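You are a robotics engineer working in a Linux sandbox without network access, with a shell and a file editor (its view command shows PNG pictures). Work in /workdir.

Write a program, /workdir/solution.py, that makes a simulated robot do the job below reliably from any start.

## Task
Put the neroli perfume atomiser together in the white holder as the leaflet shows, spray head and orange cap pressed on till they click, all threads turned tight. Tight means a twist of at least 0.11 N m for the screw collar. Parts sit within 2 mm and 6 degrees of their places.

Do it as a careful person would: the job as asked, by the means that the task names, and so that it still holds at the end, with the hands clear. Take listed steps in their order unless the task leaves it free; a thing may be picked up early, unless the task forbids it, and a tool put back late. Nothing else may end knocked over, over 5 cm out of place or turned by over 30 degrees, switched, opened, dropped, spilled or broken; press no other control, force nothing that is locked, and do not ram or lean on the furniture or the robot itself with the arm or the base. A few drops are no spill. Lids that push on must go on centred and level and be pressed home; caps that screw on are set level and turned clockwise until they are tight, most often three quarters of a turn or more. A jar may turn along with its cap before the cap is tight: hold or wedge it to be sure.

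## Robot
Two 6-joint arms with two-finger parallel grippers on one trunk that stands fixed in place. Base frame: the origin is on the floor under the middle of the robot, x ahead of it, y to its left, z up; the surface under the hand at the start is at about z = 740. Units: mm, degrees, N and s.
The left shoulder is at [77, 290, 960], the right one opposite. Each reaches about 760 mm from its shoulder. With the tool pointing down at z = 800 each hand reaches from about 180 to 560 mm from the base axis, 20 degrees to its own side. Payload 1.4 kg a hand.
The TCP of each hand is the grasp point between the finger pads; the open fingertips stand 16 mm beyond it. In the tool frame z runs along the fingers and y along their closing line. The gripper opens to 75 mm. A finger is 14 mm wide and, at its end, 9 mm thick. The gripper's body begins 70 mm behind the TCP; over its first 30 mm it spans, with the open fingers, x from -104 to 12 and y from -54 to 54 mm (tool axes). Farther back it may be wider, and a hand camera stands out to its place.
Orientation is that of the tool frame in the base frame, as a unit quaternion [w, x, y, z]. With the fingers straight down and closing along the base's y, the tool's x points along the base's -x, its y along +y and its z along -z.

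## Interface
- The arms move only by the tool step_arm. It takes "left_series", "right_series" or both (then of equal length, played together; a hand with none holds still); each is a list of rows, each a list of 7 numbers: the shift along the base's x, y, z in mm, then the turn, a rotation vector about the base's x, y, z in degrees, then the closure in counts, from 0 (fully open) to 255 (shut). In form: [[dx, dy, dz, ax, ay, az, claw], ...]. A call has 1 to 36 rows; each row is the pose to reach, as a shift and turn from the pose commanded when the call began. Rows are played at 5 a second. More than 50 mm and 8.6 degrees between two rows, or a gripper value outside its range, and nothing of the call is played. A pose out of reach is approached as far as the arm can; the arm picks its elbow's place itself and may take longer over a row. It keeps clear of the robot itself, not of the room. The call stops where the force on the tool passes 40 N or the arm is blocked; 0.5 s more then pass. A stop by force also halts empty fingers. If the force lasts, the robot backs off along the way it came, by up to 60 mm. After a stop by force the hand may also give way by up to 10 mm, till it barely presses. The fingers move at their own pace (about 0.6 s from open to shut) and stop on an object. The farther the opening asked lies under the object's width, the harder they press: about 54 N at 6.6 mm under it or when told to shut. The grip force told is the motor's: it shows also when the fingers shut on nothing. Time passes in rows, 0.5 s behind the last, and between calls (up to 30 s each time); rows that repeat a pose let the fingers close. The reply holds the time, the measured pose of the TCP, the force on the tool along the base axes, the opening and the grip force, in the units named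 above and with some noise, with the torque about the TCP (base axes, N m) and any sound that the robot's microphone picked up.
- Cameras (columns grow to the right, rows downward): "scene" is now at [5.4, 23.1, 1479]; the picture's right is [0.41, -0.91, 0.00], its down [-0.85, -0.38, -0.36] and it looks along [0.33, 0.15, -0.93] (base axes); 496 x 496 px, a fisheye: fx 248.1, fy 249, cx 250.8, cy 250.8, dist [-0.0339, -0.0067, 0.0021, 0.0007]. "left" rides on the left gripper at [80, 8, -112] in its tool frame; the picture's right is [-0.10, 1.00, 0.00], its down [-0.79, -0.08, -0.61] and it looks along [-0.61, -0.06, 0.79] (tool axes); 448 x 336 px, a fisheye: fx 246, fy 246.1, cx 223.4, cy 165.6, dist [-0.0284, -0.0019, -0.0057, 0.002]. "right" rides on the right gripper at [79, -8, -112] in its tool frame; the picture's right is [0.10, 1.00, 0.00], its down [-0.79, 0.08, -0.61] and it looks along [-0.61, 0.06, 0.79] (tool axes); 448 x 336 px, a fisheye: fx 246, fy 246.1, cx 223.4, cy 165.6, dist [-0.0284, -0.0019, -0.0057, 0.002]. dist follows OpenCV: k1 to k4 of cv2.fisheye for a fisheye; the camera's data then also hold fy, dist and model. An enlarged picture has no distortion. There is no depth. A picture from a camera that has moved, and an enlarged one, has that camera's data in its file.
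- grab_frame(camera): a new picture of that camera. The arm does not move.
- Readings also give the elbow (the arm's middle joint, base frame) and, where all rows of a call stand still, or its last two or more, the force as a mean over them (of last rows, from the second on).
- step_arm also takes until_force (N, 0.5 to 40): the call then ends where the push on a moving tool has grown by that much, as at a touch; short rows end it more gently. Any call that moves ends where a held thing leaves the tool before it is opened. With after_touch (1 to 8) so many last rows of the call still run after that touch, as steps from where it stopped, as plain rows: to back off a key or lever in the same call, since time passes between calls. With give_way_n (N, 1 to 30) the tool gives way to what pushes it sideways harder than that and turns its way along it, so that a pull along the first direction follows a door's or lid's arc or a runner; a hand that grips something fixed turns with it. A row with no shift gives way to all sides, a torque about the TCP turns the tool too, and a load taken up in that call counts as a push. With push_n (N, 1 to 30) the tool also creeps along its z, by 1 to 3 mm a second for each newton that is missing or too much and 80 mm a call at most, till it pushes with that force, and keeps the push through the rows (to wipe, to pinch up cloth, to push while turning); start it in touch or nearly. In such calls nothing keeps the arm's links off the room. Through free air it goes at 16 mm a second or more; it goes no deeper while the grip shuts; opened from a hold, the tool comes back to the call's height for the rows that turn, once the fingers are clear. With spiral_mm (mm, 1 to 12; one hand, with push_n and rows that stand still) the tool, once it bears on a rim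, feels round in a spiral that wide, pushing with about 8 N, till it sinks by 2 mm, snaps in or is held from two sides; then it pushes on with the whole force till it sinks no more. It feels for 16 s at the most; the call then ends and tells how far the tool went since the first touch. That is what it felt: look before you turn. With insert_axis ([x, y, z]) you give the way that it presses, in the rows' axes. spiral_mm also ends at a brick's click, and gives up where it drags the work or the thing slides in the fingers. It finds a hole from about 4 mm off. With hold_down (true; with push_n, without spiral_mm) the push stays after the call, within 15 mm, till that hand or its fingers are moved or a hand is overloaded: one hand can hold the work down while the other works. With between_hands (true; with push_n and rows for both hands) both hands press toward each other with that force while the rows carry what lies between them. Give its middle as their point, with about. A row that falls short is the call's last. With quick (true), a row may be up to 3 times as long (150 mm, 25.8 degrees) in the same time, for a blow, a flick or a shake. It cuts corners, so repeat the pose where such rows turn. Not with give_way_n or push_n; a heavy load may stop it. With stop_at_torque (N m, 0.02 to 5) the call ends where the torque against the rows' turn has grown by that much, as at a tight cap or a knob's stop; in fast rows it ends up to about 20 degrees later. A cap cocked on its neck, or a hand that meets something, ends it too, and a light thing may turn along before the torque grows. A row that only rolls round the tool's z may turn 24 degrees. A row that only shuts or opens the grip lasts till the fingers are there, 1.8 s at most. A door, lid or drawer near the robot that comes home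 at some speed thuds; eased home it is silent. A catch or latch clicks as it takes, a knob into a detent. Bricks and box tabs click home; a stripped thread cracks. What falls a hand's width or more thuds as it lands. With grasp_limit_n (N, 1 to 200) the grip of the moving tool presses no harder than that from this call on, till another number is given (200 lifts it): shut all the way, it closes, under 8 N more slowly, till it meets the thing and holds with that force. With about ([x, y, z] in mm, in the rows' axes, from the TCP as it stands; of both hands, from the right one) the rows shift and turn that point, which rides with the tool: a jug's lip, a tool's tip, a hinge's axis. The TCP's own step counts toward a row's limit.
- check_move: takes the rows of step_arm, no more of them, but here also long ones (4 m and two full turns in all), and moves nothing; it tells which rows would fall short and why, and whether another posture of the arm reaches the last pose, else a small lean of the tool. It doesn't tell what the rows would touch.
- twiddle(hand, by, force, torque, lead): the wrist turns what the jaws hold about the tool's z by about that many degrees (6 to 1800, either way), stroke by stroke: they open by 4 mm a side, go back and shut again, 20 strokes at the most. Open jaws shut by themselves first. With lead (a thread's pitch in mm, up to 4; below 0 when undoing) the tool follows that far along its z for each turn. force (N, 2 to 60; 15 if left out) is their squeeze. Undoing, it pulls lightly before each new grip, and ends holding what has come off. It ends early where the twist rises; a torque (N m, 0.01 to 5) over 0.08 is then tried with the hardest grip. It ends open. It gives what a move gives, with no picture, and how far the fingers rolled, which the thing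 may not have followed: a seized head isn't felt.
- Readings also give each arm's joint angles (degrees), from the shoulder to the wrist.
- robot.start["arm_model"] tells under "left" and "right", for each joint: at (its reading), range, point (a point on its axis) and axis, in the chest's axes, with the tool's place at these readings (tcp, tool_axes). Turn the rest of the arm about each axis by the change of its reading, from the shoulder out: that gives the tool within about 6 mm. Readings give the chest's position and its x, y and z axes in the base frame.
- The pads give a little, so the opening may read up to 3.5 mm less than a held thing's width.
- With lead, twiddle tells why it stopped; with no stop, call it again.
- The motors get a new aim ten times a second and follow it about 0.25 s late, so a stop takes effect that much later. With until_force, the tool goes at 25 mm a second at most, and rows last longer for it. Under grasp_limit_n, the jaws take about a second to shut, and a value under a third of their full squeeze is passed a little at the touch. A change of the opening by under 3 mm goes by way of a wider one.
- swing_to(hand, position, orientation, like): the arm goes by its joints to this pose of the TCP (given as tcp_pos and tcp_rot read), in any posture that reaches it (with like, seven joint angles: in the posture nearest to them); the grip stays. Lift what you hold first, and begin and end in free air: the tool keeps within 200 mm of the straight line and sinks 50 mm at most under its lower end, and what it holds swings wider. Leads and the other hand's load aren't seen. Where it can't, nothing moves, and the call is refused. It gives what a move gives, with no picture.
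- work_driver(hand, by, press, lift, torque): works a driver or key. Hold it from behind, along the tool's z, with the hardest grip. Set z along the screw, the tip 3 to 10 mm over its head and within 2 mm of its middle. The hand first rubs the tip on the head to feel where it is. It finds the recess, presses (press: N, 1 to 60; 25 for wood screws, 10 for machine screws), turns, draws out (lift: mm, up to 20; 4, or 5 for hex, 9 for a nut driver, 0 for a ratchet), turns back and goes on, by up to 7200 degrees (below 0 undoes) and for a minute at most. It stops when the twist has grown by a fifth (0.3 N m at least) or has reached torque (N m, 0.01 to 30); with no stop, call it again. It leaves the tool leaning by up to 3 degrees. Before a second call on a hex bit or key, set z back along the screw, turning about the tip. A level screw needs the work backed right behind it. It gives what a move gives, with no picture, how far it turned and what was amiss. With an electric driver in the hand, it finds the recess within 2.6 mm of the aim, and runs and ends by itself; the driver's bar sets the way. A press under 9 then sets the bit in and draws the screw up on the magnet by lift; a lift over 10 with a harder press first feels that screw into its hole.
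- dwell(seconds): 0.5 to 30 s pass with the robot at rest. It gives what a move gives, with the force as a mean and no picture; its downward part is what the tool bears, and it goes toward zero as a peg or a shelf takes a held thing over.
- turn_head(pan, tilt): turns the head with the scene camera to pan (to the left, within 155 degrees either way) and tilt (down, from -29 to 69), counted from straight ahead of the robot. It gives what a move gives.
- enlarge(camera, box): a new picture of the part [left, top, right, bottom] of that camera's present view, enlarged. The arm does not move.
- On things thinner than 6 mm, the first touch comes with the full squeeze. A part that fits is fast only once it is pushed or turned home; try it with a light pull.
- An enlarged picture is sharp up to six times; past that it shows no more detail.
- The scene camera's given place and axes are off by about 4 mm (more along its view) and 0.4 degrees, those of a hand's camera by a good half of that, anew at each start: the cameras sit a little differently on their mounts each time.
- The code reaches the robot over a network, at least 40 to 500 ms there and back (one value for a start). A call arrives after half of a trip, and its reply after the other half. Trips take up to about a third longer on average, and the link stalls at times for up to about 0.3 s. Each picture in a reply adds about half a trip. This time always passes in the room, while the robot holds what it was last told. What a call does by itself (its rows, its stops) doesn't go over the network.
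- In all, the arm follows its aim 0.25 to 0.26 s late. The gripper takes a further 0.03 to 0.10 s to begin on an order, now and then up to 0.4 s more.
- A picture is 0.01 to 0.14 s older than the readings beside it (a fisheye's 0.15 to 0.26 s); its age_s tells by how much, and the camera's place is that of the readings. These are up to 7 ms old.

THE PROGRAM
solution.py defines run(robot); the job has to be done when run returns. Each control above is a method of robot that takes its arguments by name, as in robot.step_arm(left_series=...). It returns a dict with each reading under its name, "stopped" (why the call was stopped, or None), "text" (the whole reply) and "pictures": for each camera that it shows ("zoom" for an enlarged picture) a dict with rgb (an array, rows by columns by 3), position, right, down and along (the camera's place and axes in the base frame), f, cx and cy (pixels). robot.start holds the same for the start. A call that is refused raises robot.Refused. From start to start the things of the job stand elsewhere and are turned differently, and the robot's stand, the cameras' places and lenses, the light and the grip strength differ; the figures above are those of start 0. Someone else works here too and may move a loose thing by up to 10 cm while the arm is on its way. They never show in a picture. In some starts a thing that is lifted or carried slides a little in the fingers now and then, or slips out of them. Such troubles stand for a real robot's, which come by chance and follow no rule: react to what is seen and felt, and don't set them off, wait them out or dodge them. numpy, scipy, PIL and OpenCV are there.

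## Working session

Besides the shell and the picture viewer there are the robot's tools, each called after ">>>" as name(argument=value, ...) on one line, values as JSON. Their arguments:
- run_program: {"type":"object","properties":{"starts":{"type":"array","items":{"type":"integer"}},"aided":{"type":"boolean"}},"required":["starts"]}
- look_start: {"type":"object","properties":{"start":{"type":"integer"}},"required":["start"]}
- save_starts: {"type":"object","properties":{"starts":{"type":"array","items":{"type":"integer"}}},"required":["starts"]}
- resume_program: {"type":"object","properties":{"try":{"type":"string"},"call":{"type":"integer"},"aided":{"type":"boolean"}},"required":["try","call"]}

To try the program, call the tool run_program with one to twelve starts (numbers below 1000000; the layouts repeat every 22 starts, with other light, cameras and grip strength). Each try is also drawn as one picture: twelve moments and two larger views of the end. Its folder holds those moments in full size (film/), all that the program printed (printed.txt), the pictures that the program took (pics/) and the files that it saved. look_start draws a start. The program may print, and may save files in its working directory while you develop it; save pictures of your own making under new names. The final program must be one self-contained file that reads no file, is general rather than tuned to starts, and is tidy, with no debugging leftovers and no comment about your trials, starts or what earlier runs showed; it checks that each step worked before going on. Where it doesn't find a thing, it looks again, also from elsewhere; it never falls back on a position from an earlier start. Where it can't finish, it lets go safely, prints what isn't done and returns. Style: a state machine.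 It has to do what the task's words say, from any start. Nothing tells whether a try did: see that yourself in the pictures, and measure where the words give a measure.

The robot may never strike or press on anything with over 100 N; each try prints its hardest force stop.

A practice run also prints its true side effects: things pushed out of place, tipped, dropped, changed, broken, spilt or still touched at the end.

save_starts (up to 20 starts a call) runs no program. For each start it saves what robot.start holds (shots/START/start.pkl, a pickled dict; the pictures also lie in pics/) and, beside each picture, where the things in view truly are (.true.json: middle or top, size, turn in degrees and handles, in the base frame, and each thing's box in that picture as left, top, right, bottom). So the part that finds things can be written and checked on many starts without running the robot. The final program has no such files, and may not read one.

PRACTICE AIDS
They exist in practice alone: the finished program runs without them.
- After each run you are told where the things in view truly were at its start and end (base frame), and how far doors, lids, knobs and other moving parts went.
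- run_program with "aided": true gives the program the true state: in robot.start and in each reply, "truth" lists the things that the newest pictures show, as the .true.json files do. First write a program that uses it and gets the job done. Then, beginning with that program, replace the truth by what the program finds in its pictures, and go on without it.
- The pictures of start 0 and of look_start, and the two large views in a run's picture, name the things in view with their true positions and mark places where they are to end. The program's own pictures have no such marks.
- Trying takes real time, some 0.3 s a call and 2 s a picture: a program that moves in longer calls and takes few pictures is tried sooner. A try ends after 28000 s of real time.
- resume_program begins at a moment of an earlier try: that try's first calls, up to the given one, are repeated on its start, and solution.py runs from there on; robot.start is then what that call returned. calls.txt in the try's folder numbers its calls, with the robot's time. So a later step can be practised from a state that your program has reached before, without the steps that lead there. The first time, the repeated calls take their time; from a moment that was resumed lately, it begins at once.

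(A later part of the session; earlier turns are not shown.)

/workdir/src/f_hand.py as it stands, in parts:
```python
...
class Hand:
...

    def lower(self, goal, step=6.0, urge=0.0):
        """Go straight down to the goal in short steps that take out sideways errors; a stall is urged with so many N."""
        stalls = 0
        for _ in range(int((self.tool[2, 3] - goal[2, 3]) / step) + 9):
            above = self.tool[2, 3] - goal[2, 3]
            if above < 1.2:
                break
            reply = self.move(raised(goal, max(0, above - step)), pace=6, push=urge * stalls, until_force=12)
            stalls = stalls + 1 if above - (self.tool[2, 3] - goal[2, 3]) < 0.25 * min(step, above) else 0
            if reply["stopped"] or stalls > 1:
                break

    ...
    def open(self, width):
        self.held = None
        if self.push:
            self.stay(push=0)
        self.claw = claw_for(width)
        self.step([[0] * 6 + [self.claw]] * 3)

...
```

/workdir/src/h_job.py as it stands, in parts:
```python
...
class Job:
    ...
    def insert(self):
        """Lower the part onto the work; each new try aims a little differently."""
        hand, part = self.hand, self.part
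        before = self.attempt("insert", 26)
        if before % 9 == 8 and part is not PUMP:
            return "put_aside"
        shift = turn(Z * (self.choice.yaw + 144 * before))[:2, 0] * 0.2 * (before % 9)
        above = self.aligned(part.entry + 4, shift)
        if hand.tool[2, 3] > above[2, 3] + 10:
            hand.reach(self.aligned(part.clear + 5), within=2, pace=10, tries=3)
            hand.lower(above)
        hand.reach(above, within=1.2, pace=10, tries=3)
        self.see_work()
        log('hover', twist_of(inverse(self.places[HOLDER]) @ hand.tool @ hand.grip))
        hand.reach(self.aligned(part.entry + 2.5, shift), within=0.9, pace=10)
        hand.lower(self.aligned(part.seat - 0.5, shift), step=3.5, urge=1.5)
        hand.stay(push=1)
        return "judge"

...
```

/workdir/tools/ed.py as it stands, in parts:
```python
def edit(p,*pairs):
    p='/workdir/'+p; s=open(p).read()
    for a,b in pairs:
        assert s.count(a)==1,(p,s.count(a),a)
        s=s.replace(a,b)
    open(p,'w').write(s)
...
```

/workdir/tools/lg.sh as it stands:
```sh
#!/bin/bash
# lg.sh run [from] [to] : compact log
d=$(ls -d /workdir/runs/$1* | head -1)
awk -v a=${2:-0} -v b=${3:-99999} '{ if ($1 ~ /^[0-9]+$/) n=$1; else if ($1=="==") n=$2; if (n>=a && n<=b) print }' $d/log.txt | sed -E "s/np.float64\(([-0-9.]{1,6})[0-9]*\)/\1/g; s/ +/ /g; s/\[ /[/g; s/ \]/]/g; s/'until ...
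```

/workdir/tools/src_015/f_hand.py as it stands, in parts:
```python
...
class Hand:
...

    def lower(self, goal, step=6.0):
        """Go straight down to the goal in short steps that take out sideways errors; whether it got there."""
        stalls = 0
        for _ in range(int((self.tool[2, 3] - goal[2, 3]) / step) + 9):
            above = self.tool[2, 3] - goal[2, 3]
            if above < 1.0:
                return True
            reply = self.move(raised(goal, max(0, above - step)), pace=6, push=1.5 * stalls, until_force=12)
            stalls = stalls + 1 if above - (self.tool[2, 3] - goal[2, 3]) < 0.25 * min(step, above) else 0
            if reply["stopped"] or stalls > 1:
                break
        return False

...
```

```bash
cd /workdir && tools/py - <<'E'
from ed import *
edit('src/f_hand.py',
 ('def lower(self, goal, step=6.0, urge=0.0):','def lower(self, goal, step=6.0):'),
 ('"""Go straight down to the goal in short steps that take out sideways errors; a stall is urged with so many N."""',
  '"""Go straight down to the goal in short steps that take out sideways errors; a stall is urged with a light push."""'),
 ('push=urge * stalls','push=1.5 * stalls'))
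s=open('src/h_job.py').read(); print(s.count(', urge=1.5')); open('src/h_job.py','w').write(s.replace(', urge=1.5',''))
E
grep -n "urge" src/*.py; tools/dev.sh exp/r1.py; df -h /workdir | tail -1
```

```text
2
src/f_hand.py:187:        """Go straight down to the goal in short steps that take out sideways errors; a stall is urged with a light push."""
/dev/vda        252G   42G   40G  51% /
```

>>> run_program(starts=[244,266,239,237,230,231,232,233,234,235], aided=true)

```text
start 244: the program ran to its end; ended at 1073 s after 701 calls; force stops 0; side effects: none; picture: runs/037_start244/film.png
truly, at the start (base frame, mm): neroli flask middle [508.0, -250.0, 780.0], turned 170.0 degrees; screw collar middle [691.0, -45.0, 748.0], turned -154.0 degrees; spray head middle [429.0, -113.0, 747.0], turned 67.0 degrees; perfume overcap middle [393.0, -193.0, 761.0], turned -158.0 degrees; red lipstick refill middle [486.0, 146.0, 779.0], turned -90.0 degrees; orange lipstick refill middle [486.0, 194.0, 779.0], turned -90.0 degrees; pink lipstick refill middle [534.0, 146.0, 779.0], turned -90.0 degrees; refill holder middle [510.0, 170.0, 754.0], turned -90.0 degrees; purple lipstick refill middle [534.0, 194.0, 779.0], turned -90.0 degrees; pump holder middle [604.0, -110.0, 781.0], turned -77.0 degrees; cream header sign middle [630.0, 140.0, 795.0], turned -90.0 degrees; slotted sign holder middle [630.0, 140.0, 749.0], turned -90.0 degrees
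truly, at the end (base frame, mm): neroli flask middle [520.0, -126.0, 788.0], turned 90.0 degrees; spray pump middle [520.0, -126.0, 804.0], turned -60.0 degrees; screw collar middle [691.0, -45.0, 748.0], turned -154.0 degrees; spray head middle [429.0, -113.0, 747.0], turned 67.0 degrees; perfume overcap middle [393.0, -193.0, 761.0], turned -158.0 degrees; black tester stand middle [520.0, 490.0, 753.0], turned -90.0 degrees; orange lipstick refill middle [486.0, 194.0, 779.0], turned -90.0 degrees; red lipstick refill middle [486.0, 146.0, 779.0], turned -90.0 degrees
185 grasp the fingers met something beside the collar
219 grasp the fingers met something beside the collar
252 grasp the fingers met something beside the collar
285 grasp the fingers met something beside the collar
308 approach what was taken for the collar is something else
329 approach what was taken for the collar is something else
356 approach what was taken for the collar is something else
377 approach what was taken for the collar is something else
523 grasp the fingers met something beside the collar
555 grasp the fingers met something beside the collar
590 grasp the fingers met something beside the collar
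623 grasp the fingers met something beside the collar
655 grasp the fingers met something beside the collar
688 grasp the fingers met something beside the collar
696 survey 16 tries to find the collar failed
Not done: still to be fitted are the collar, the spray head, the orange cap.

start 266: the program ran to its end; ended at 1215 s after 732 calls; force stops 0; side effects: none; picture: runs/037_start266/film.png
truly, at the start (base frame, mm): neroli flask middle [508.0, -250.0, 780.0], turned 170.0 degrees; screw collar middle [691.0, -45.0, 748.0], turned -154.0 degrees; spray head middle [429.0, -113.0, 747.0], turned 67.0 degrees; perfume overcap middle [393.0, -193.0, 761.0], turned -158.0 degrees; red lipstick refill middle [486.0, 146.0, 779.0], turned -90.0 degrees; orange lipstick refill middle [486.0, 194.0, 779.0], turned -90.0 degrees; pink lipstick refill middle [534.0, 146.0, 779.0], turned -90.0 degrees; refill holder middle [510.0, 170.0, 754.0], turned -90.0 degrees; purple lipstick refill middle [534.0, 194.0, 779.0], turned -90.0 degrees; pump holder middle [604.0, -110.0, 781.0], turned -77.0 degrees; cream header sign middle [630.0, 140.0, 795.0], turned -90.0 degrees; slotted sign holder middle [630.0, 140.0, 749.0], turned -90.0 degrees
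truly, at the end (base frame, mm): neroli flask middle [520.0, -125.0, 788.0], turned 90.0 degrees; spray pump middle [520.0, -125.0, 804.0], turned -73.0 degrees; screw collar middle [691.0, -45.0, 748.0], turned -154.0 degrees; spray head middle [429.0, -113.0, 747.0], turned 67.0 degrees; perfume overcap middle [393.0, -193.0, 761.0], turned -158.0 degrees; black tester stand middle [520.0, 490.0, 753.0], turned -90.0 degrees; orange lipstick refill middle [486.0, 194.0, 779.0], turned -90.0 degrees
224 grasp the fingers met something beside the collar
261 grasp the fingers met something beside the collar
295 grasp the fingers met something beside the collar
334 grasp the fingers met something beside the collar
370 grasp the fingers met something beside the collar
403 grasp the fingers met something beside the collar
439 grasp the fingers met something beside the collar
474 grasp the fingers met something beside the collar
509 grasp the fingers met something beside the collar
544 grasp the fingers met something beside the collar
582 grasp the fingers met something beside the collar
616 grasp the fingers met something beside the collar
649 grasp the fingers met something beside the collar
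685 grasp the fingers met something beside the collar
722 grasp the fingers met something beside the collar
722 regain 14 tries to recover the collar failed
Not done: still to be fitted are the collar, the spray head, the orange cap.

start 239: the program ran to its end; ended at 573 s after 417 calls; force stops 0; side effects: none; picture: runs/037_start239/film.png
truly, at the start (base frame, mm): neroli flask middle [401.0, -182.0, 780.0], turned 12.0 degrees; spray pump middle [592.0, -372.0, 797.0], turned -152.0 degrees; screw collar middle [389.0, -512.0, 748.0], turned 1.0 degrees; perfume overcap middle [400.0, -422.0, 761.0], turned -59.0 degrees; pump holder middle [592.0, -372.0, 781.0], turned -152.0 degrees; red lipstick refill middle [659.0, -99.0, 779.0], turned -135.0 degrees; supply carton middle [269.0, -813.0, 785.0], turned -131.0 degrees
truly, at the end (base frame, mm): neroli flask middle [492.0, -315.0, 788.0], turned -135.0 degrees; screw collar middle [492.0, -315.0, 826.0], turned 38.0 degrees; perfume overcap middle [492.0, -315.0, 842.0], turned -34.0 degrees; supply carton middle [269.0, -813.0, 785.0], turned -131.0 degrees
The collar is tight at 0.25 N m.
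The spray head has clicked.
The orange cap has clicked.
Done: the atomiser is put together.

start 237: the program ran to its end; ended at 910 s after 623 calls; force stops 0; side effects: none; picture: runs/037_start237/film.png
truly, at the start (base frame, mm): neroli flask middle [484.0, -99.0, 780.0], turned -37.0 degrees; spray pump middle [541.0, 171.0, 797.0], turned -69.0 degrees; screw collar middle [472.0, 58.0, 748.0], turned 37.0 degrees; spray head middle [574.0, 242.0, 747.0], turned 109.0 degrees; perfume overcap middle [590.0, -52.0, 761.0], turned -128.0 degrees; red lipstick refill middle [486.0, 296.0, 779.0], turned -90.0 degrees; orange lipstick refill middle [486.0, 344.0, 779.0], turned -90.0 degrees; pump holder middle [541.0, 171.0, 781.0], turned -69.0 degrees; pink lipstick refill middle [534.0, 296.0, 779.0], turned -90.0 degrees; refill holder middle [510.0, 320.0, 754.0], turned -90.0 degrees; purple lipstick refill middle [534.0, 344.0, 779.0], turned -90.0 degrees; cream header sign middle [630.0, 290.0, 795.0], turned -90.0 degrees; slotted sign holder middle [630.0, 290.0, 749.0], turned -90.0 degrees
truly, at the end (base frame, mm): neroli flask middle [520.0, 26.0, 788.0], turned -90.0 degrees; spray pump middle [520.0, 26.0, 804.0], turned -93.0 degrees; screw collar middle [520.0, 26.0, 826.0], turned 14.0 degrees; spray head middle [520.0, 26.0, 849.0], turned 75.0 degrees; perfume overcap middle [520.0, 26.0, 842.0], turned -83.0 degrees; orange lipstick refill middle [486.0, 344.0, 779.0], turned -90.0 degrees; refill holder middle [510.0, 320.0, 754.0], turned -90.0 degrees; pink lipstick refill middle [534.0, 296.0, 779.0], turned -90.0 degrees
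The collar is tight at 0.23 N m.
The spray head has clicked.
479 approach the orange cap isn't where it was seen
The orange cap has clicked.
Done: the atomiser is put together.

start 230: the program ran to its end; ended at 515 s after 385 calls; force stops 0; side effects: none; picture: runs/037_start230/film.png
truly, at the start (base frame, mm): neroli flask middle [389.0, -157.0, 780.0], turned 65.0 degrees; screw collar middle [442.0, -362.0, 748.0], turned -27.0 degrees; spray head middle [358.0, -240.0, 747.0], turned 53.0 degrees; perfume overcap middle [340.0, -556.0, 761.0], turned 86.0 degrees; leaflet middle [590.0, -582.0, 873.0], turned -149.0 degrees; pump holder middle [507.0, -256.0, 781.0], turned -170.0 degrees; red lipstick refill middle [588.0, -99.0, 779.0], turned -135.0 degrees; orange lipstick refill middle [622.0, -65.0, 779.0], turned -135.0 degrees; supply carton middle [198.0, -813.0, 785.0], turned -131.0 degrees; pink lipstick refill middle [622.0, -133.0, 779.0], turned -135.0 degrees; refill holder middle [622.0, -99.0, 754.0], turned -135.0 degrees; purple lipstick refill middle [656.0, -99.0, 779.0], turned -135.0 degrees
truly, at the end (base frame, mm): neroli flask middle [421.0, -315.0, 788.0], turned 45.0 degrees; screw collar middle [421.0, -315.0, 826.0], turned 10.0 degrees; spray head middle [421.0, -314.0, 849.0], turned 72.0 degrees; perfume overcap middle [421.0, -315.0, 842.0], turned 133.0 degrees; supply carton middle [198.0, -813.0, 785.0], turned -131.0 degrees
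The collar is tight at 0.28 N m.
264 approach the spray head isn't where it was seen
The spray head has clicked.
The orange cap has clicked.
Done: the atomiser is put together.

start 231: the program ran to its end; ended at 491 s after 410 calls; force stops 0; side effects: none; picture: runs/037_start231/film.png
truly, at the start (base frame, mm): neroli flask middle [527.0, -97.0, 780.0], turned 42.0 degrees; spray pump middle [475.0, 158.0, 797.0], turned -85.0 degrees; screw collar middle [405.0, -62.0, 748.0], turned -25.0 degrees; spray head middle [400.0, 9.0, 747.0], turned 146.0 degrees; perfume overcap middle [575.0, 60.0, 761.0], turned 112.0 degrees; pump holder middle [475.0, 158.0, 781.0], turned -85.0 degrees; red lipstick refill middle [436.0, 296.0, 779.0], turned -90.0 degrees; pink lipstick refill middle [484.0, 296.0, 779.0], turned -90.0 degrees; orange lipstick refill middle [436.0, 344.0, 779.0], turned -90.0 degrees; refill holder middle [460.0, 320.0, 754.0], turned -90.0 degrees; purple lipstick refill middle [484.0, 344.0, 779.0], turned -90.0 degrees; cream header sign middle [580.0, 290.0, 795.0], turned -90.0 degrees; slotted sign holder middle [580.0, 290.0, 749.0], turned -90.0 degrees
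truly, at the end (base frame, mm): neroli flask middle [470.0, 25.0, 788.0], turned 90.0 degrees; spray pump middle [469.0, 26.0, 804.0], turned -109.0 degrees; screw collar middle [470.0, 25.0, 826.0], turned -17.0 degrees; spray head middle [470.0, 26.0, 849.0], turned 114.0 degrees; perfume overcap middle [470.0, 25.0, 842.0], turned 89.0 degrees; orange lipstick refill middle [436.0, 344.0, 779.0], turned -90.0 degrees; red lipstick refill middle [436.0, 296.0, 779.0], turned -90.0 degrees; purple lipstick refill middle [484.0, 344.0, 779.0], turned -90.0 degrees; refill holder middle [460.0, 320.0, 754.0], turned -90.0 degrees; pink lipstick refill middle [484.0, 296.0, 779.0], turned -90.0 degrees; black tester stand middle [470.0, 640.0, 753.0], turned -90.0 degrees; pump holder middle [476.0, 158.0, 781.0], turned -85.0 degrees; cream header sign middle [580.0, 290.0, 795.0], turned -90.0 degrees
The collar is tight at 0.31 N m.
The spray head has clicked.
The orange cap has clicked.
Done: the atomiser is put together.

start 232: the program ran to its end; ended at 655 s after 522 calls; force stops 0; side effects: none; picture: runs/037_start232/film.png
truly, at the start (base frame, mm): neroli flask middle [613.0, -7.0, 780.0], turned 94.0 degrees; spray pump middle [556.0, 160.0, 797.0], turned -93.0 degrees; screw collar middle [454.0, -183.0, 748.0], turned 135.0 degrees; perfume overcap middle [547.0, 91.0, 761.0], turned -71.0 degrees; red lipstick refill middle [436.0, 296.0, 779.0], turned -90.0 degrees; pink lipstick refill middle [484.0, 296.0, 779.0], turned -90.0 degrees; orange lipstick refill middle [436.0, 344.0, 779.0], turned -90.0 degrees; refill holder middle [460.0, 320.0, 754.0], turned -90.0 degrees; pump holder middle [556.0, 160.0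, 781.0], turned -93.0 degrees; purple lipstick refill middle [484.0, 344.0, 779.0], turned -90.0 degrees; cream header sign middle [580.0, 290.0, 795.0], turned -90.0 degrees; slotted sign holder middle [580.0, 290.0, 749.0], turned -90.0 degrees
truly, at the end (base frame, mm): neroli flask middle [470.0, 25.0, 788.0], turned 89.0 degrees; spray pump middle [470.0, 26.0, 804.0], turned -109.0 degrees; screw collar middle [470.0, 25.0, 826.0], turned 130.0 degrees; perfume overcap middle [470.0, 25.0, 842.0], turned -91.0 degrees; orange lipstick refill middle [436.0, 344.0, 779.0], turned -90.0 degrees; red lipstick refill middle [436.0, 296.0, 779.0], turned -90.0 degrees; purple lipstick refill middle [484.0, 344.0, 779.0], turned -90.0 degrees; refill holder middle [460.0, 320.0, 754.0], turned -90.0 degrees; pink lipstick refill middle [484.0, 296.0, 779.0], turned -90.0 degrees; black tester stand middle [470.0, 640.0, 753.0], turned -90.0 degrees; cream header sign middle [580.0, 290.0, 795.0], turned -90.0 degrees
228 approach the collar isn't where it was seen
The collar is tight at 0.22 N m.
The spray head has clicked.
The orange cap has clicked.
Done: the atomiser is put together.

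start 233: the program ran to its end; ended at 491 s after 434 calls; force stops 0; side effects: none; picture: runs/037_start233/film.png
truly, at the start (base frame, mm): neroli flask middle [323.0, -377.0, 780.0], turned 78.0 degrees; spray pump middle [572.0, -376.0, 797.0], turned -120.0 degrees; screw collar middle [483.0, -105.0, 748.0], turned 105.0 degrees; spray head middle [408.0, -234.0, 747.0], turned 54.0 degrees; perfume overcap middle [506.0, -499.0, 761.0], turned 157.0 degrees; pump holder middle [572.0, -376.0, 781.0], turned -120.0 degrees; red lipstick refill middle [659.0, -99.0, 779.0], turned -135.0 degrees
truly, at the end (base frame, mm): neroli flask middle [491.0, -315.0, 788.0], turned 44.0 degrees; screw collar middle [491.0, -315.0, 826.0], turned 86.0 degrees; spray head middle [491.0, -314.0, 849.0], turned 42.0 degrees; perfume overcap middle [491.0, -315.0, 842.0], turned -165.0 degrees; supply carton middle [269.0, -813.0, 785.0], turned -131.0 degrees
The collar is tight at 0.21 N m.
The spray head has clicked.
The orange cap has clicked.
Done: the atomiser is put together.

start 234: the program ran to its end; ended at 448 s after 381 calls; force stops 0; side effects: none; picture: runs/037_start234/film.png
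truly, at the start (base frame, mm): neroli flask middle [471.0, -157.0, 780.0], turned 43.0 degrees; spray pump middle [527.0, -194.0, 797.0], turned -131.0 degrees; screw collar middle [404.0, -412.0, 748.0], turned 46.0 degrees; spray head middle [496.0, -317.0, 747.0], turned 75.0 degrees; perfume overcap middle [551.0, -290.0, 761.0], turned 103.0 degrees; pump holder middle [527.0, -194.0, 781.0], turned -131.0 degrees; leaflet middle [667.0, -452.0, 873.0], turned -134.0 degrees
truly, at the end (base frame, mm): neroli flask middle [456.0, -279.0, 788.0], turned 44.0 degrees; spray pump middle [456.0, -279.0, 804.0], turned -143.0 degrees; screw collar middle [456.0, -279.0, 826.0], turned 59.0 degrees; perfume overcap middle [456.0, -279.0, 842.0], turned 78.0 degrees; supply carton middle [233.0, -778.0, 785.0], turned -131.0 degrees
The collar is tight at 0.22 N m.
The spray head has clicked.
The orange cap has clicked.
Done: the atomiser is put together.

start 235: the program ran to its end; ended at 525 s after 379 calls; force stops 0; side effects: none; picture: runs/037_start235/film.png
truly, at the start (base frame, mm): neroli flask middle [570.0, 7.0, 780.0], turned 35.0 degrees; spray pump middle [513.0, 84.0, 797.0], turned -98.0 degrees; screw collar middle [449.0, -155.0, 748.0], turned -73.0 degrees; spray head middle [546.0, -220.0, 747.0], turned 30.0 degrees; perfume overcap middle [605.0, -64.0, 761.0], turned -16.0 degrees; red lipstick refill middle [436.0, 246.0, 779.0], turned -90.0 degrees; pump holder middle [513.0, 84.0, 781.0], turned -98.0 degrees; orange lipstick refill middle [436.0, 294.0, 779.0], turned -90.0 degrees; pink lipstick refill middle [484.0, 246.0, 779.0], turned -90.0 degrees; refill holder middle [460.0, 270.0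, 754.0], turned -90.0 degrees; purple lipstick refill middle [484.0, 294.0, 779.0], turned -90.0 degrees; cream header sign middle [580.0, 240.0, 795.0], turned -90.0 degrees; slotted sign holder middle [580.0, 240.0, 749.0], turned -90.0 degrees
truly, at the end (base frame, mm): neroli flask middle [470.0, -25.0, 788.0], turned 90.0 degrees; spray pump middle [471.0, -25.0, 804.0], turned -106.0 degrees; screw collar middle [470.0, -25.0, 826.0], turned -72.0 degrees; spray head middle [471.0, -25.0, 849.0], turned 55.0 degrees; perfume overcap middle [470.0, -25.0, 842.0], turned -8.0 degrees; orange lipstick refill middle [436.0, 294.0, 779.0], turned -90.0 degrees; refill holder middle [460.0, 270.0, 754.0], turned -90.0 degrees; black tester stand middle [470.0, 590.0, 753.0], turned -90.0 degrees; cream header sign middle [580.0, 240.0, 795.0], turned -90.0 degrees
The collar is tight at 0.21 N m.
The spray head has clicked.
The orange cap has clicked.
Done: the atomiser is put together.
```

```bash
cd /workdir; tools/lg.sh 037_start244 170 222 | cut -c1-240; echo; echo; tools/lg.sh 037_start266 208 226 | cut -c1-240
```

```text
 170 r 24x[362.9 304.8 -115.6 -10.2 -42.3 64.4 0.] -> [540.9 -149.9 903.1] F[-0.7 -1. 1.2] T[-0.01, 0.03, -0.01] w74.9 g0.0
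 171 r 2x[5.5 42.8 -7.1 1. -2.2 3.9 0.] -> [546.8 -105.3 895.3] F[-0.8 -0.1 0.] T[0.01, 0.05, 0.05] w74.9 g0.1
 172 fit collar s=0.98 n=9 d=[-2.3 -0.6 -0.3 -0. 0. 0.] sig=[8.2 8.2 1.7 0.4 0.4 8.] f=1062 dist=342
 173 r 3x[0. 0. 0. 0. 0. 0. 129.2] -> [548.4 -104.6 896.8] F[0.8 -0.6 0.4] T[-0.01, 0.0, 0.02] w37.1 g0.1
 174 r 5x[116.8 54.5 -11.6 -0.1 0.4 -0. 129.2] -> [663.5 -54.1 888.] F[-3.9 -2. 0.5] T[0.0, -0.01, 0.01] w37.1 g0.0
 175 r 4x[23.7 11.2 -99. 0. -0.1 -0.1 129.2] -> [688.6 -40.5 789.7] F[-3.9 -0.9 0.2] T[0.02, -0.03, 0.01] w37.1 g0.0
 176 r 1x[-0.1 -2.2 2. -0. -0.1 -0.3 129.2] -> [689.4 -41.6 790.4] F[1.2 -0.5 0.7] T[-0.01, -0.01, -0.02] w37.1 g0.2
 177 r 1x[-1.7 -0.4 -2.1 -0.1 0.2 0. 129.2] -> [685.7 -42.9 782.4] F[1.4 1. 0.1] T[-0.04, 0.03, 0.02] w37.1 g0.0
 178 r 1x[1.5 0.5 5. 0.1 -0.3 0.1 129.2] -> [686.2 -42.9 784.3] F[-0.3 0.4 -1.5] T[0.02, 0.01, -0.01] w37.1 g0.0
 179 fit collar s=0.69 n=496 d=[1. -1.3 1.4 -0. -0.2 -0.] sig=[2.8 3. 1.8 0.4 0.4 2.] f=1261 dist=157
 180 r 1x[1.2 -2.3 2.1 0. -0.4 0. 129.2] -> [688.4 -43.2 789.2] F[0.7 0.5 -1.1] T[0.01, -0.01, -0.05] w37.1 g0.0
== 180 grasp collar t=454 rss=323 cpu=44
 181 r 2x[-2.1 -1.2 -13.2 -0.3 0.7 0. 129.2] {uf: 12} -> [688.1 -44.2 785.] F[1.2 1.3 1.4] T[-0.09, 0.1, -0.02] w37.1 g0.2
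 182 r 2x[1.7 1.5 -0.8 0.2 -0.4 0.1 129.2] {uf: 12} -> [687.5 -43.5 784.4] F[-2.3 -0.9 0.9] T[0.0, 0.08, 0.04] w37.1 g0.0
 183 r 2x[-8.1 -3.6 -15.8 -1. 2.4 -0. 129.2] {uf: 12} -> [685.6 -46.5 778.4] F[-1.9 -1.6 4.] T[-0.09, 0.25, 0.02] w37.1 g0.1
 184 r 2x[7.7 4.5 9.3 1. -2.4 0.1 129.2] {uf: 12} -> [690.4 -42.8 781.8] F[-3.6 -2.2 3.4] T[-0.09, 0.21, 0.03] w37.1 g0.1
 185 r 2x[-10.1 -4.7 -15.2 -1.1 2.8 -0.1 129.2] {uf: 12} -> [690.3 -42.8 782.4] F[4.2 1.2 3.3] T[-0.18, 0.4, -0.05] w37.1 g0.0
at grasp [-11.4 -0.2 -5.9 0.3 -0.9 -0.]
TROUBLE the fingers met something beside the collar
== 185 regain collar t=462 rss=323 cpu=44
 186 r 2x[10.7 4.2 21.7 1.2 -3.2 -0.2 129.2] -> [691.3 -43. 783.6] F[2.4 0.4 0.8] T[-0.09, 0.21, 0.06] w37.1 g0.1
 187 r 3x[0. 0. 0. 0. 0. 0. 128.9] -> [690.9 -42. 783.2] F[-0.9 -0.9 0.9] T[0.0, 0.13, 0.02] w37.1 g0.0
 188 r 3x[-9.1 -3. 18. 0.1 -0.7 -0.2 128.9] -> [680.9 -46.4 792.4] F[1.2 0.6 -0.1] T[0.04, -0.02, 0.01] w37.1 g0.1
 189 r 5x[0.4 0.4 26.7 0.2 -0. -0. 128.9] -> [680.7 -46.3 816.1] F[0.9 -0.4 -1.3] T[0.01, -0.03, 0.04] w37.1 g0.0
 190 r 5x[-0. -0.2 26.2 0.1 -0.2 0.1 128.9] -> [681.3 -45.4 844.8] F[4.5 2.1 -1.] T[-0.04, -0.01, -0.01] w37.1 g0.1
 191 r 6x[-14.2 -6.3 23.2 -0.1 0.7 -0. 128.9] -> [667.3 -51.5 869.] F[1. 0.3 -0.4] T[0.01, -0.01, 0.0] w37.1 g0.1
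 192 r 5x[1.2 0.8 27.8 0.1 -0.4 0. 128.9] -> [667.4 -51.6 895.6] F[0.3 0.5 -0.1] T[-0.03, -0.06, 0.0] w37.1 g0.2
== 192 survey collar t=477 rss=323 cpu=45
 193 r 24x[-360.8 -416.7 89.7 2.2 35.2 -52.6 128.9] -> [308.6 -469.8 991.8] F[1.8 -0.2 0.4] T[-0.07, 0.02, 0.0] w37.1 g0.0
 194 r 6x[-128.9 19.1 27.4 6.4 8.1 -16.6 128.9] -> [178.7 -449.1 1019.3] F[0.4 -0.5 0.3] T[0.02, 0.01, 0.0] w37.1 g0.1
 196 locate pump stand at [621. -109.9] -> (array([625.6, -108.4, 781.]), 101, 0) 0.74 ([607.0, -109.0, 781.0], -79.0, 0)
 197 locate collar at [710.3 -44.4] -> (array([712.5, -43.1, 746.5]), 0, 0) 0.82 ([691.0, -45.0, 748.0], -154.0, 0)
 197 likeliest of 3 in 1 views (array([712.5, -43.1, 746.5]), 0, 0)
 198 locate spray head at [443.5 -113.4] -> (array([443.5, -113.4, 747.]), 0, 0) 0.94 ([429.0, -113.0, 747.0], 67.0, 0)
 199 locate orange cap at [407.1 -195.] -> (array([407.1, -195.1, 761.3]), 0, 0) 0.84 ([393.0, -193.0, 761.0], -158.0, 0)
== 203 plan collar t=510 rss=323 cpu=48
plan (161.07, 'right', Grip(yaw=24, lean=51, shallow=False, hold=0), 34.99, 42.0, array([460., -20.])) tilt 0.0
shove None 171.82
 204 r 3x[0. 0. 0. 0. 0. 0. 0.] -> [178. -449.6 1019.3] F[-0.4 0.1 0.6] T[0.0, 0.01, -0.01] w75.2 g0.0
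== 204 approach collar t=540 rss=325 cpu=62
 205 r 24x[362.6 303.9 -115.3 -9.7 -42.1 64.5 0.] -> [539.5 -145.3 902.2] F[-2.6 -0.3 0.1] T[0.01, -0.01, -0.08] w75.2 g0.0
 206 r 2x[5.7 40.8 -6.6 0.8 -2.3 4.2 0.] -> [547.3 -105.1 895.5] F[-1.1 -0.8 0.3] T[0.02, 0.01, -0.01] w75.2 g0.1
 207 locate collar at [712.5 -43.1] -> (array([707.1, -43.8, 753.4]), -51, 101) 0.75 ([691.0, -45.0, 748.0], -154.0, 0)
 207 likeliest of 5 in 2 views (array([708.9, -43.9, 746.5]), 0, 0)
 208 fit collar s=0.89 n=33 d=[-0.2 -0.1 0.1 0. 0. 0.] sig=[8.2 8.2 1.7 0.4 0.4 8.] f=1051 dist=338
 209 r 3x[0. 0. 0. 0. 0. 0. 129.2] -> [548.3 -103.9 896.4] F[0.3 -1. 0.2] T[0.0, 0.01, 0.02] w37.2 g0.0
 210 r 5x[116.4 53.9 -11. -0.1 0.4 -0.4 129.2] -> [662.4 -52.4 887.8] F[-4.1 -2.2 -0.7] T[0.02, -0.02, 0.01] w37.2 g0.0
 211 r 3x[24.3 9.6 -73.7 0.2 0. -0.4 129.2] -> [685.4 -42. 814.] F[1.2 0.2 -0.4] T[0.04, 0.01, 0.05] w37.2 g0.2
 212 r 1x[1.6 -2.6 -25.3 -0. -0. -0. 129.2] -> [688.1 -43.3 791.] F[-2.8 -1.2 0.7] T[-0.03, 0.05, 0.0] w37.2 g0.1
 213 fit collar s=0.70 n=418 d=[1.7 -1.7 -0.1 -0.1 -0.2 -0.] sig=[2.6 2.7 1.5 0.4 0.4 2.] f=1226 dist=156
== 213 grasp collar t=564 rss=325 cpu=64
 214 r 2x[-0.2 -2.2 -5.7 -0.2 0.2 0.2 129.2] {uf: 12} -> [688. -44.1 786.8] F[4.1 0.9 0.2] T[-0.02, 0.02, -0.03] w37.2 g0.1
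 215 r 2x[1.5 0.4 -2.4 0.1 -0.3 -0. 129.2] {uf: 12} -> [688.9 -44.3 782.9] F[-3.2 -0.3 0.7] T[-0.02, 0.02, -0.03] w37.2 g0.1
 216 r 2x[-1.1 -0.4 -5.7 -0.1 0.2 -0. 129.2] {uf: 12} -> [690.6 -43.3 781.8] F[-2.3 -1.7 1.2] T[-0.01, 0.08, 0.02] w37.2 g0.1
 217 r 2x[-8.7 -3.6 -16.8 -1. 2.5 -0. 129.2] {uf: 12} -> [689.9 -43. 780.2] F[-2.1 0.1 3.] T[-0.05, 0.16, -0.04] w37.2 g0.0
 218 r 2x[9.5 3.6 17.4 1. -2.7 -0. 129.2] {uf: 12} -> [691.7 -42.2 782.2] F[-1.1 -0.2 1.7] T[-0.08, 0.18, -0.01] w37.2 g0.1
 219 r 2x[-7.3 -2.9 -9.7 -0.8 2.1 0. 129.2] {uf: 12} -> [690.6 -42.6 781.7] F[-0.9 -0.7 1.4] T[-0.04, 0.06, 0.0] w37.2 g0.0
at grasp [-11.8 0.8 -5.2 0. -0.1 0.2]
TROUBLE the fingers met something beside the collar
== 219 regain collar t=574 rss=325 cpu=64
 220 r 2x[10.8 5.4 20.8 1.1 -2.4 -0.1 129.2] -> [692.9 -43.1 786.6] F[-3.8 -0.7 0.1] T[-0.02, 0.02, -0.01] w37.2 g0.1
 221 r 3x[0. 0. 0. 0. 0. 0. 128.5] -> [692.6 -41.9 786.5] F[-1.1 -0.5 0.] T[-0.02, -0.01, 0.02] w37.2 g0.0
 222 r 3x[-9.3 -3.6 14.7 0.1 -0.3 -0.1 128.5] -> [682.9 -45.3 795.3] F[4.2 2.3 -0.7] T[-0.01, 0.04, 0.01] w37.2 g0.1


== 210 plan collar t=498 rss=321 cpu=43
plan (66.48, 'right', Grip(yaw=6, lean=51, shallow=False, hold=0), 34.99, 42.0, array([460., -20.])) tilt 0.0
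shove None 162.40
== 210 approach collar t=521 rss=321 cpu=62
 211 r 24x[341.1 337. -112.6 -14.5 -38. 46.3 0.] -> [528.7 -120.7 907.5] F[0.6 -0.6 -0.7] T[-0.03, 0.02, 0.02] w75.1 g0.0
 212 r 3x[1.1 61.8 -11.2 0.3 -3.2 4.1 0.] -> [530.6 -59. 897.5] F[-2.7 -2.2 -0.6] T[0.02, -0.01, 0.03] w75.1 g0.0
 213 fit collar s=0.86 n=252 d=[-0.8 1.7 0.2 0. -0. -0.] sig=[8.2 8.3 1.8 0.4 0.4 8.] f=1061 dist=344
 214 r 3x[0. 0. 0. 0. 0. 0. 129.2] -> [531.8 -58.2 898.3] F[0.1 -0.4 -0.2] T[0.0, 0.03, 0.02] w36.9 g0.1
 215 r 6x[133. 5.4 -32.8 -0.4 0.3 -0.2 129.2] -> [664.1 -49.9 866.4] F[-4.3 -1.5 -0.1] T[0.04, 0.0, 0.0] w36.9 g0.0
 216 r 3x[21.6 9.5 -69.4 0.1 0.3 -0.1 129.2] -> [687.3 -39.6 798.7] F[-3.1 -1.5 1.1] T[-0.01, -0.01, 0.0] w36.9 g0.1
 217 r 1x[-2.5 -0.9 -15.4 -0.4 0.4 0.2 129.2] -> [684.2 -39.1 784.2] F[-4.5 -1.3 1.4] T[-0.01, 0.0, 0.01] w36.9 g0.1
 218 fit collar s=0.74 n=670 d=[-1.2 -4.9 -0.6 -0. -0. -0.] sig=[2.8 2.9 1.6 0.4 0.3 2.] f=1273 dist=157
 219 r 1x[1.1 -5.2 6.7 0.3 -0.6 -0. 129.2] -> [682.7 -47.5 779.] F[1.5 0.2 -0.2] T[0.03, -0.02, -0.03] w36.9 g0.1
 220 r 1x[0.5 3.6 5. 0.2 -0.6 0.3 129.2] -> [684.5 -45.8 784.4] F[3.6 1.5 0.1] T[-0.01, 0.0, -0.05] w36.9 g0.2
== 220 grasp collar t=556 rss=321 cpu=62
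 221 r 2x[-0. 0.7 -11.2 -0.1 0.1 -0.1 129.2] {uf: 12} -> [687.5 -44.5 784.7] F[2.4 0.9 0.] T[-0.01, 0.03, -0.04] w36.9 g0.0
 222 r 2x[-9.4 -3.8 -15.9 -1.1 2.7 0.1 129.2] {uf: 12} -> [680.3 -46.6 771.6] F[4.2 2. 1.1] T[-0.11, 0.41, 0.01] w36.9 g0.0
 223 r 2x[9.5 4.1 4.9 1.2 -2.7 -0.2 129.2] {uf: 12} -> [686.5 -41.5 776.5] F[2.7 1.2 3.7] T[-0.21, 0.62, -0.01] w36.9 g0.1
 224 r 2x[-9.1 -6.8 -14.9 -1.1 2.8 -0.1 129.2] {uf: 12} -> [687.1 -44.7 775.7] F[3.1 1.8 4.] T[-0.16, 0.55, -0.06] w36.9 g0.1
at grasp [-8.1 -0.1 -3.3 -0.3 -0.7 0.2]
TROUBLE the fingers met something beside the collar
== 224 regain collar t=562 rss=321 cpu=62
 225 r 2x[10.7 3.3 19.9 1.4 -3. -0. 129.2] -> [687. -45.1 775.4] F[-2.3 -1.4 0.4] T[-0.02, -0.06, -0.02] w36.9 g0.1
 226 r 3x[0. 0. 0. 0. 0. 0. 129.5] -> [687.1 -45.1 775.7] F[-1. 0. -0.2] T[-0.02, 0.0, 0.03] w36.9 g0.1
```

```bash
cd /workdir && cat src/c_arm.py; tools/py tools/st.py 016 017 023 024 025 028 029 | grep -E '^... (2|24|46|68|90|112|134|156|178) '
```

```text
# ---------------------------------------------------------------- the arm's geometry

SIDES = {"left": 1, "right": -1}
UPPER_ARM, FOREARM, WRIST_LINK, HAND_LENGTH, TCP_OFFSET = 264.0, 252.2, 74.0, 166.3, 44.0
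FOREARM_KINK = 13.76
# The plate that the arms stand on, with the margin that they keep from it.
PLATE_FRONT, PLATE_HALF_WIDTH, PLATE_TOP = 182.0, 450.0, 866.0
FINGERS_DOWN = np.diag([-1.0, 1.0, -1.0])

# The points, axes and angles of an arm's joints, and the room left to the nearest limit.
Posture = collections.namedtuple("Posture", "points axes room angles")


def arm_base(side):
    return np.array([60.0, 300.0 * SIDES[side], 960.0])


def hand_axes(yaw, lean=0.0):
    """Fingers down with the camera on the near side, leaning away from it by lean degrees."""
    return turn(Z * yaw) @ turn(-Y * lean) @ FINGERS_DOWN


def posture(side, tool):
    base = arm_base(side)
    x_axis, z_axis = tool[:3, 0], tool[:3, 2]
    wrist = tool[:3, 3] - HAND_LENGTH * z_axis - TCP_OFFSET * x_axis
    out = unit((wrist - base) * (1, 1, 0))
    across = np.cross(Z, out)
    link = unit(z_axis - (z_axis @ across) * across + 1e-9)
    shoulder, hinge = base + 20 * out, wrist - WRIST_LINK * link
    span = np.linalg.norm(hinge - shoulder)
    bend = np.arccos(np.clip((span ** 2 - UPPER_ARM ** 2 - FOREARM ** 2) / (2 * UPPER_ARM * FOREARM), -1, 1))
    upper = (np.arctan2((hinge - shoulder) @ out, (hinge - shoulder)[2])
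             - np.arctan2(FOREARM * np.sin(bend), UPPER_ARM + FOREARM * np.cos(bend)))
    elbow = shoulder + UPPER_ARM * (np.sin(upper) * out + np.cos(upper) * Z)
    swivel = np.cross(across, link)
    pitch = wrap(np.degrees(np.arctan2(link @ out, link[2]) - upper - bend) - FOREARM_KINK)
    sideways = np.degrees(np.arcsin(np.clip(z_axis @ across, -1, 1)))
    roll = np.degrees(np.arctan2(np.cross(swivel, x_axis) @ z_axis, swivel @ x_axis))
    room = min(UPPER_ARM + FOREARM - span, span - 120, 2 * (88 - abs(pitch)), 88 - abs(sideways), 112 - abs(roll))
    return Posture(np.array([base, shoulder, elbow, hinge, wrist, wrist]), np.array([Z, across, across, across, swivel, z_axis]),
                   room, np.array([heading(out), np.degrees(upper), np.degrees(bend), pitch, -sideways, roll]))


def eased(side, tool, then=lambda tool: tool):
    """The pose that follows from this one, tipped to or from the arm's base and drawn in as far as the arm needs."""
    out = unit((tool[:3, 3] - arm_base(side)) * (1, 1, 0))
    options = []
    for tip, pull in sorted(itertools.product(range(-36, 37, 6), range(0, 121, 12)), key=lambda pair: np.hypot(2 * pair[0], pair[1])):
        tipped = about(tool[:3, 3], turn(np.cross(out, Z) * tip)) @ tool
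        if not tip or angle_between(tipped[:3, 2], -Z) < 50:
            options.append(pose(-pull * out) @ then(tipped))
            if posture(side, options[-1]).room > 10:
                break
    return max(options, key=lambda option: posture(side, option).room)


def way_up(side, tool, height):
    """Two poses that lead up from this one: straight as far as the arm reaches, and then eased to the full height."""
    straight = itertools.takewhile(lambda rise: posture(side, raised(tool, rise)).room > 4, np.linspace(0, height, 9))
    rise = max(straight, default=0)
    return [raised(tool, rise), raised(tool, rise) if rise == height else eased(side, raised(tool, height))]


def arm_blocks(side, tool):
    """Convex blocks that hold the arm's links and its hand, as their corners."""
    cube = 60 * np.array(list(itertools.product((-1, 1), repeat=3)))
    points = [arm_base(side) - 80 * Z, *posture(side, tool).points[1:5], *carry(tool, [(-50, 0, -80), (50, 0, -100), (0, 0, -25)])]
    return [np.r_[a + cube, b + cube] for a, b in zip(points, points[1:])]


def joint_effects(side, tool):
    """Shift (mm) and turn (degrees) of the tool for one degree of each joint, as columns."""
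    points, axes, *_ = posture(side, tool)
    return np.r_[np.radians(np.cross(axes, tool[:3, 3] - points)).T, axes.T]


def with_joints_turned(side, tool, angles):
    points, axes, *_ = posture(side, tool)
    for point, axis, angle in zip(points[::-1], axes[::-1], angles[::-1]):
        tool = about(point, turn(axis * angle)) @ tool
    return tool


def joint_turns(joints, start, end):
    """The turns of the joints, with these effects, that lead from one pose to another nearby."""
    change = np.r_[end[:3, 3] - start[:3, 3], turn_vector(end[:3, :3] @ start[:3, :3].T)]
    return np.linalg.solve(joints.T @ joints + 0.01 * np.eye(6), joints.T @ change)
016 2  | flask: r22i | pump: r35! r35i | collar: r51(c117)! r51(c117)! r51(c117)! r51(c117)! r51(c117)! r51(c117)D r22ii | head: r22i | cap: r22! r35i
017 2  | flask: r22i | pump: r35i | collar: r51(c160) | stand:D | collar: r51(c31)D r22i | head: r29i | cap: r22i
023 68  | flask: r29i | pump: r35i | collar: r51(c157) | stand:D | collar: r51(c23)! r51(c30)D
024 90  | flask: r29!!SSSSSS r51(c162)!SS r35(c155) r51(c164) r40(c166)!S r51(c162)!SSSSSSS l-33(c339)!
029 156  | flask: r29i | pump: r35i | collar: r51(c157) | stand:D | collar: r51(c24)D r22i | head: r22i | cap: r22ii
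```

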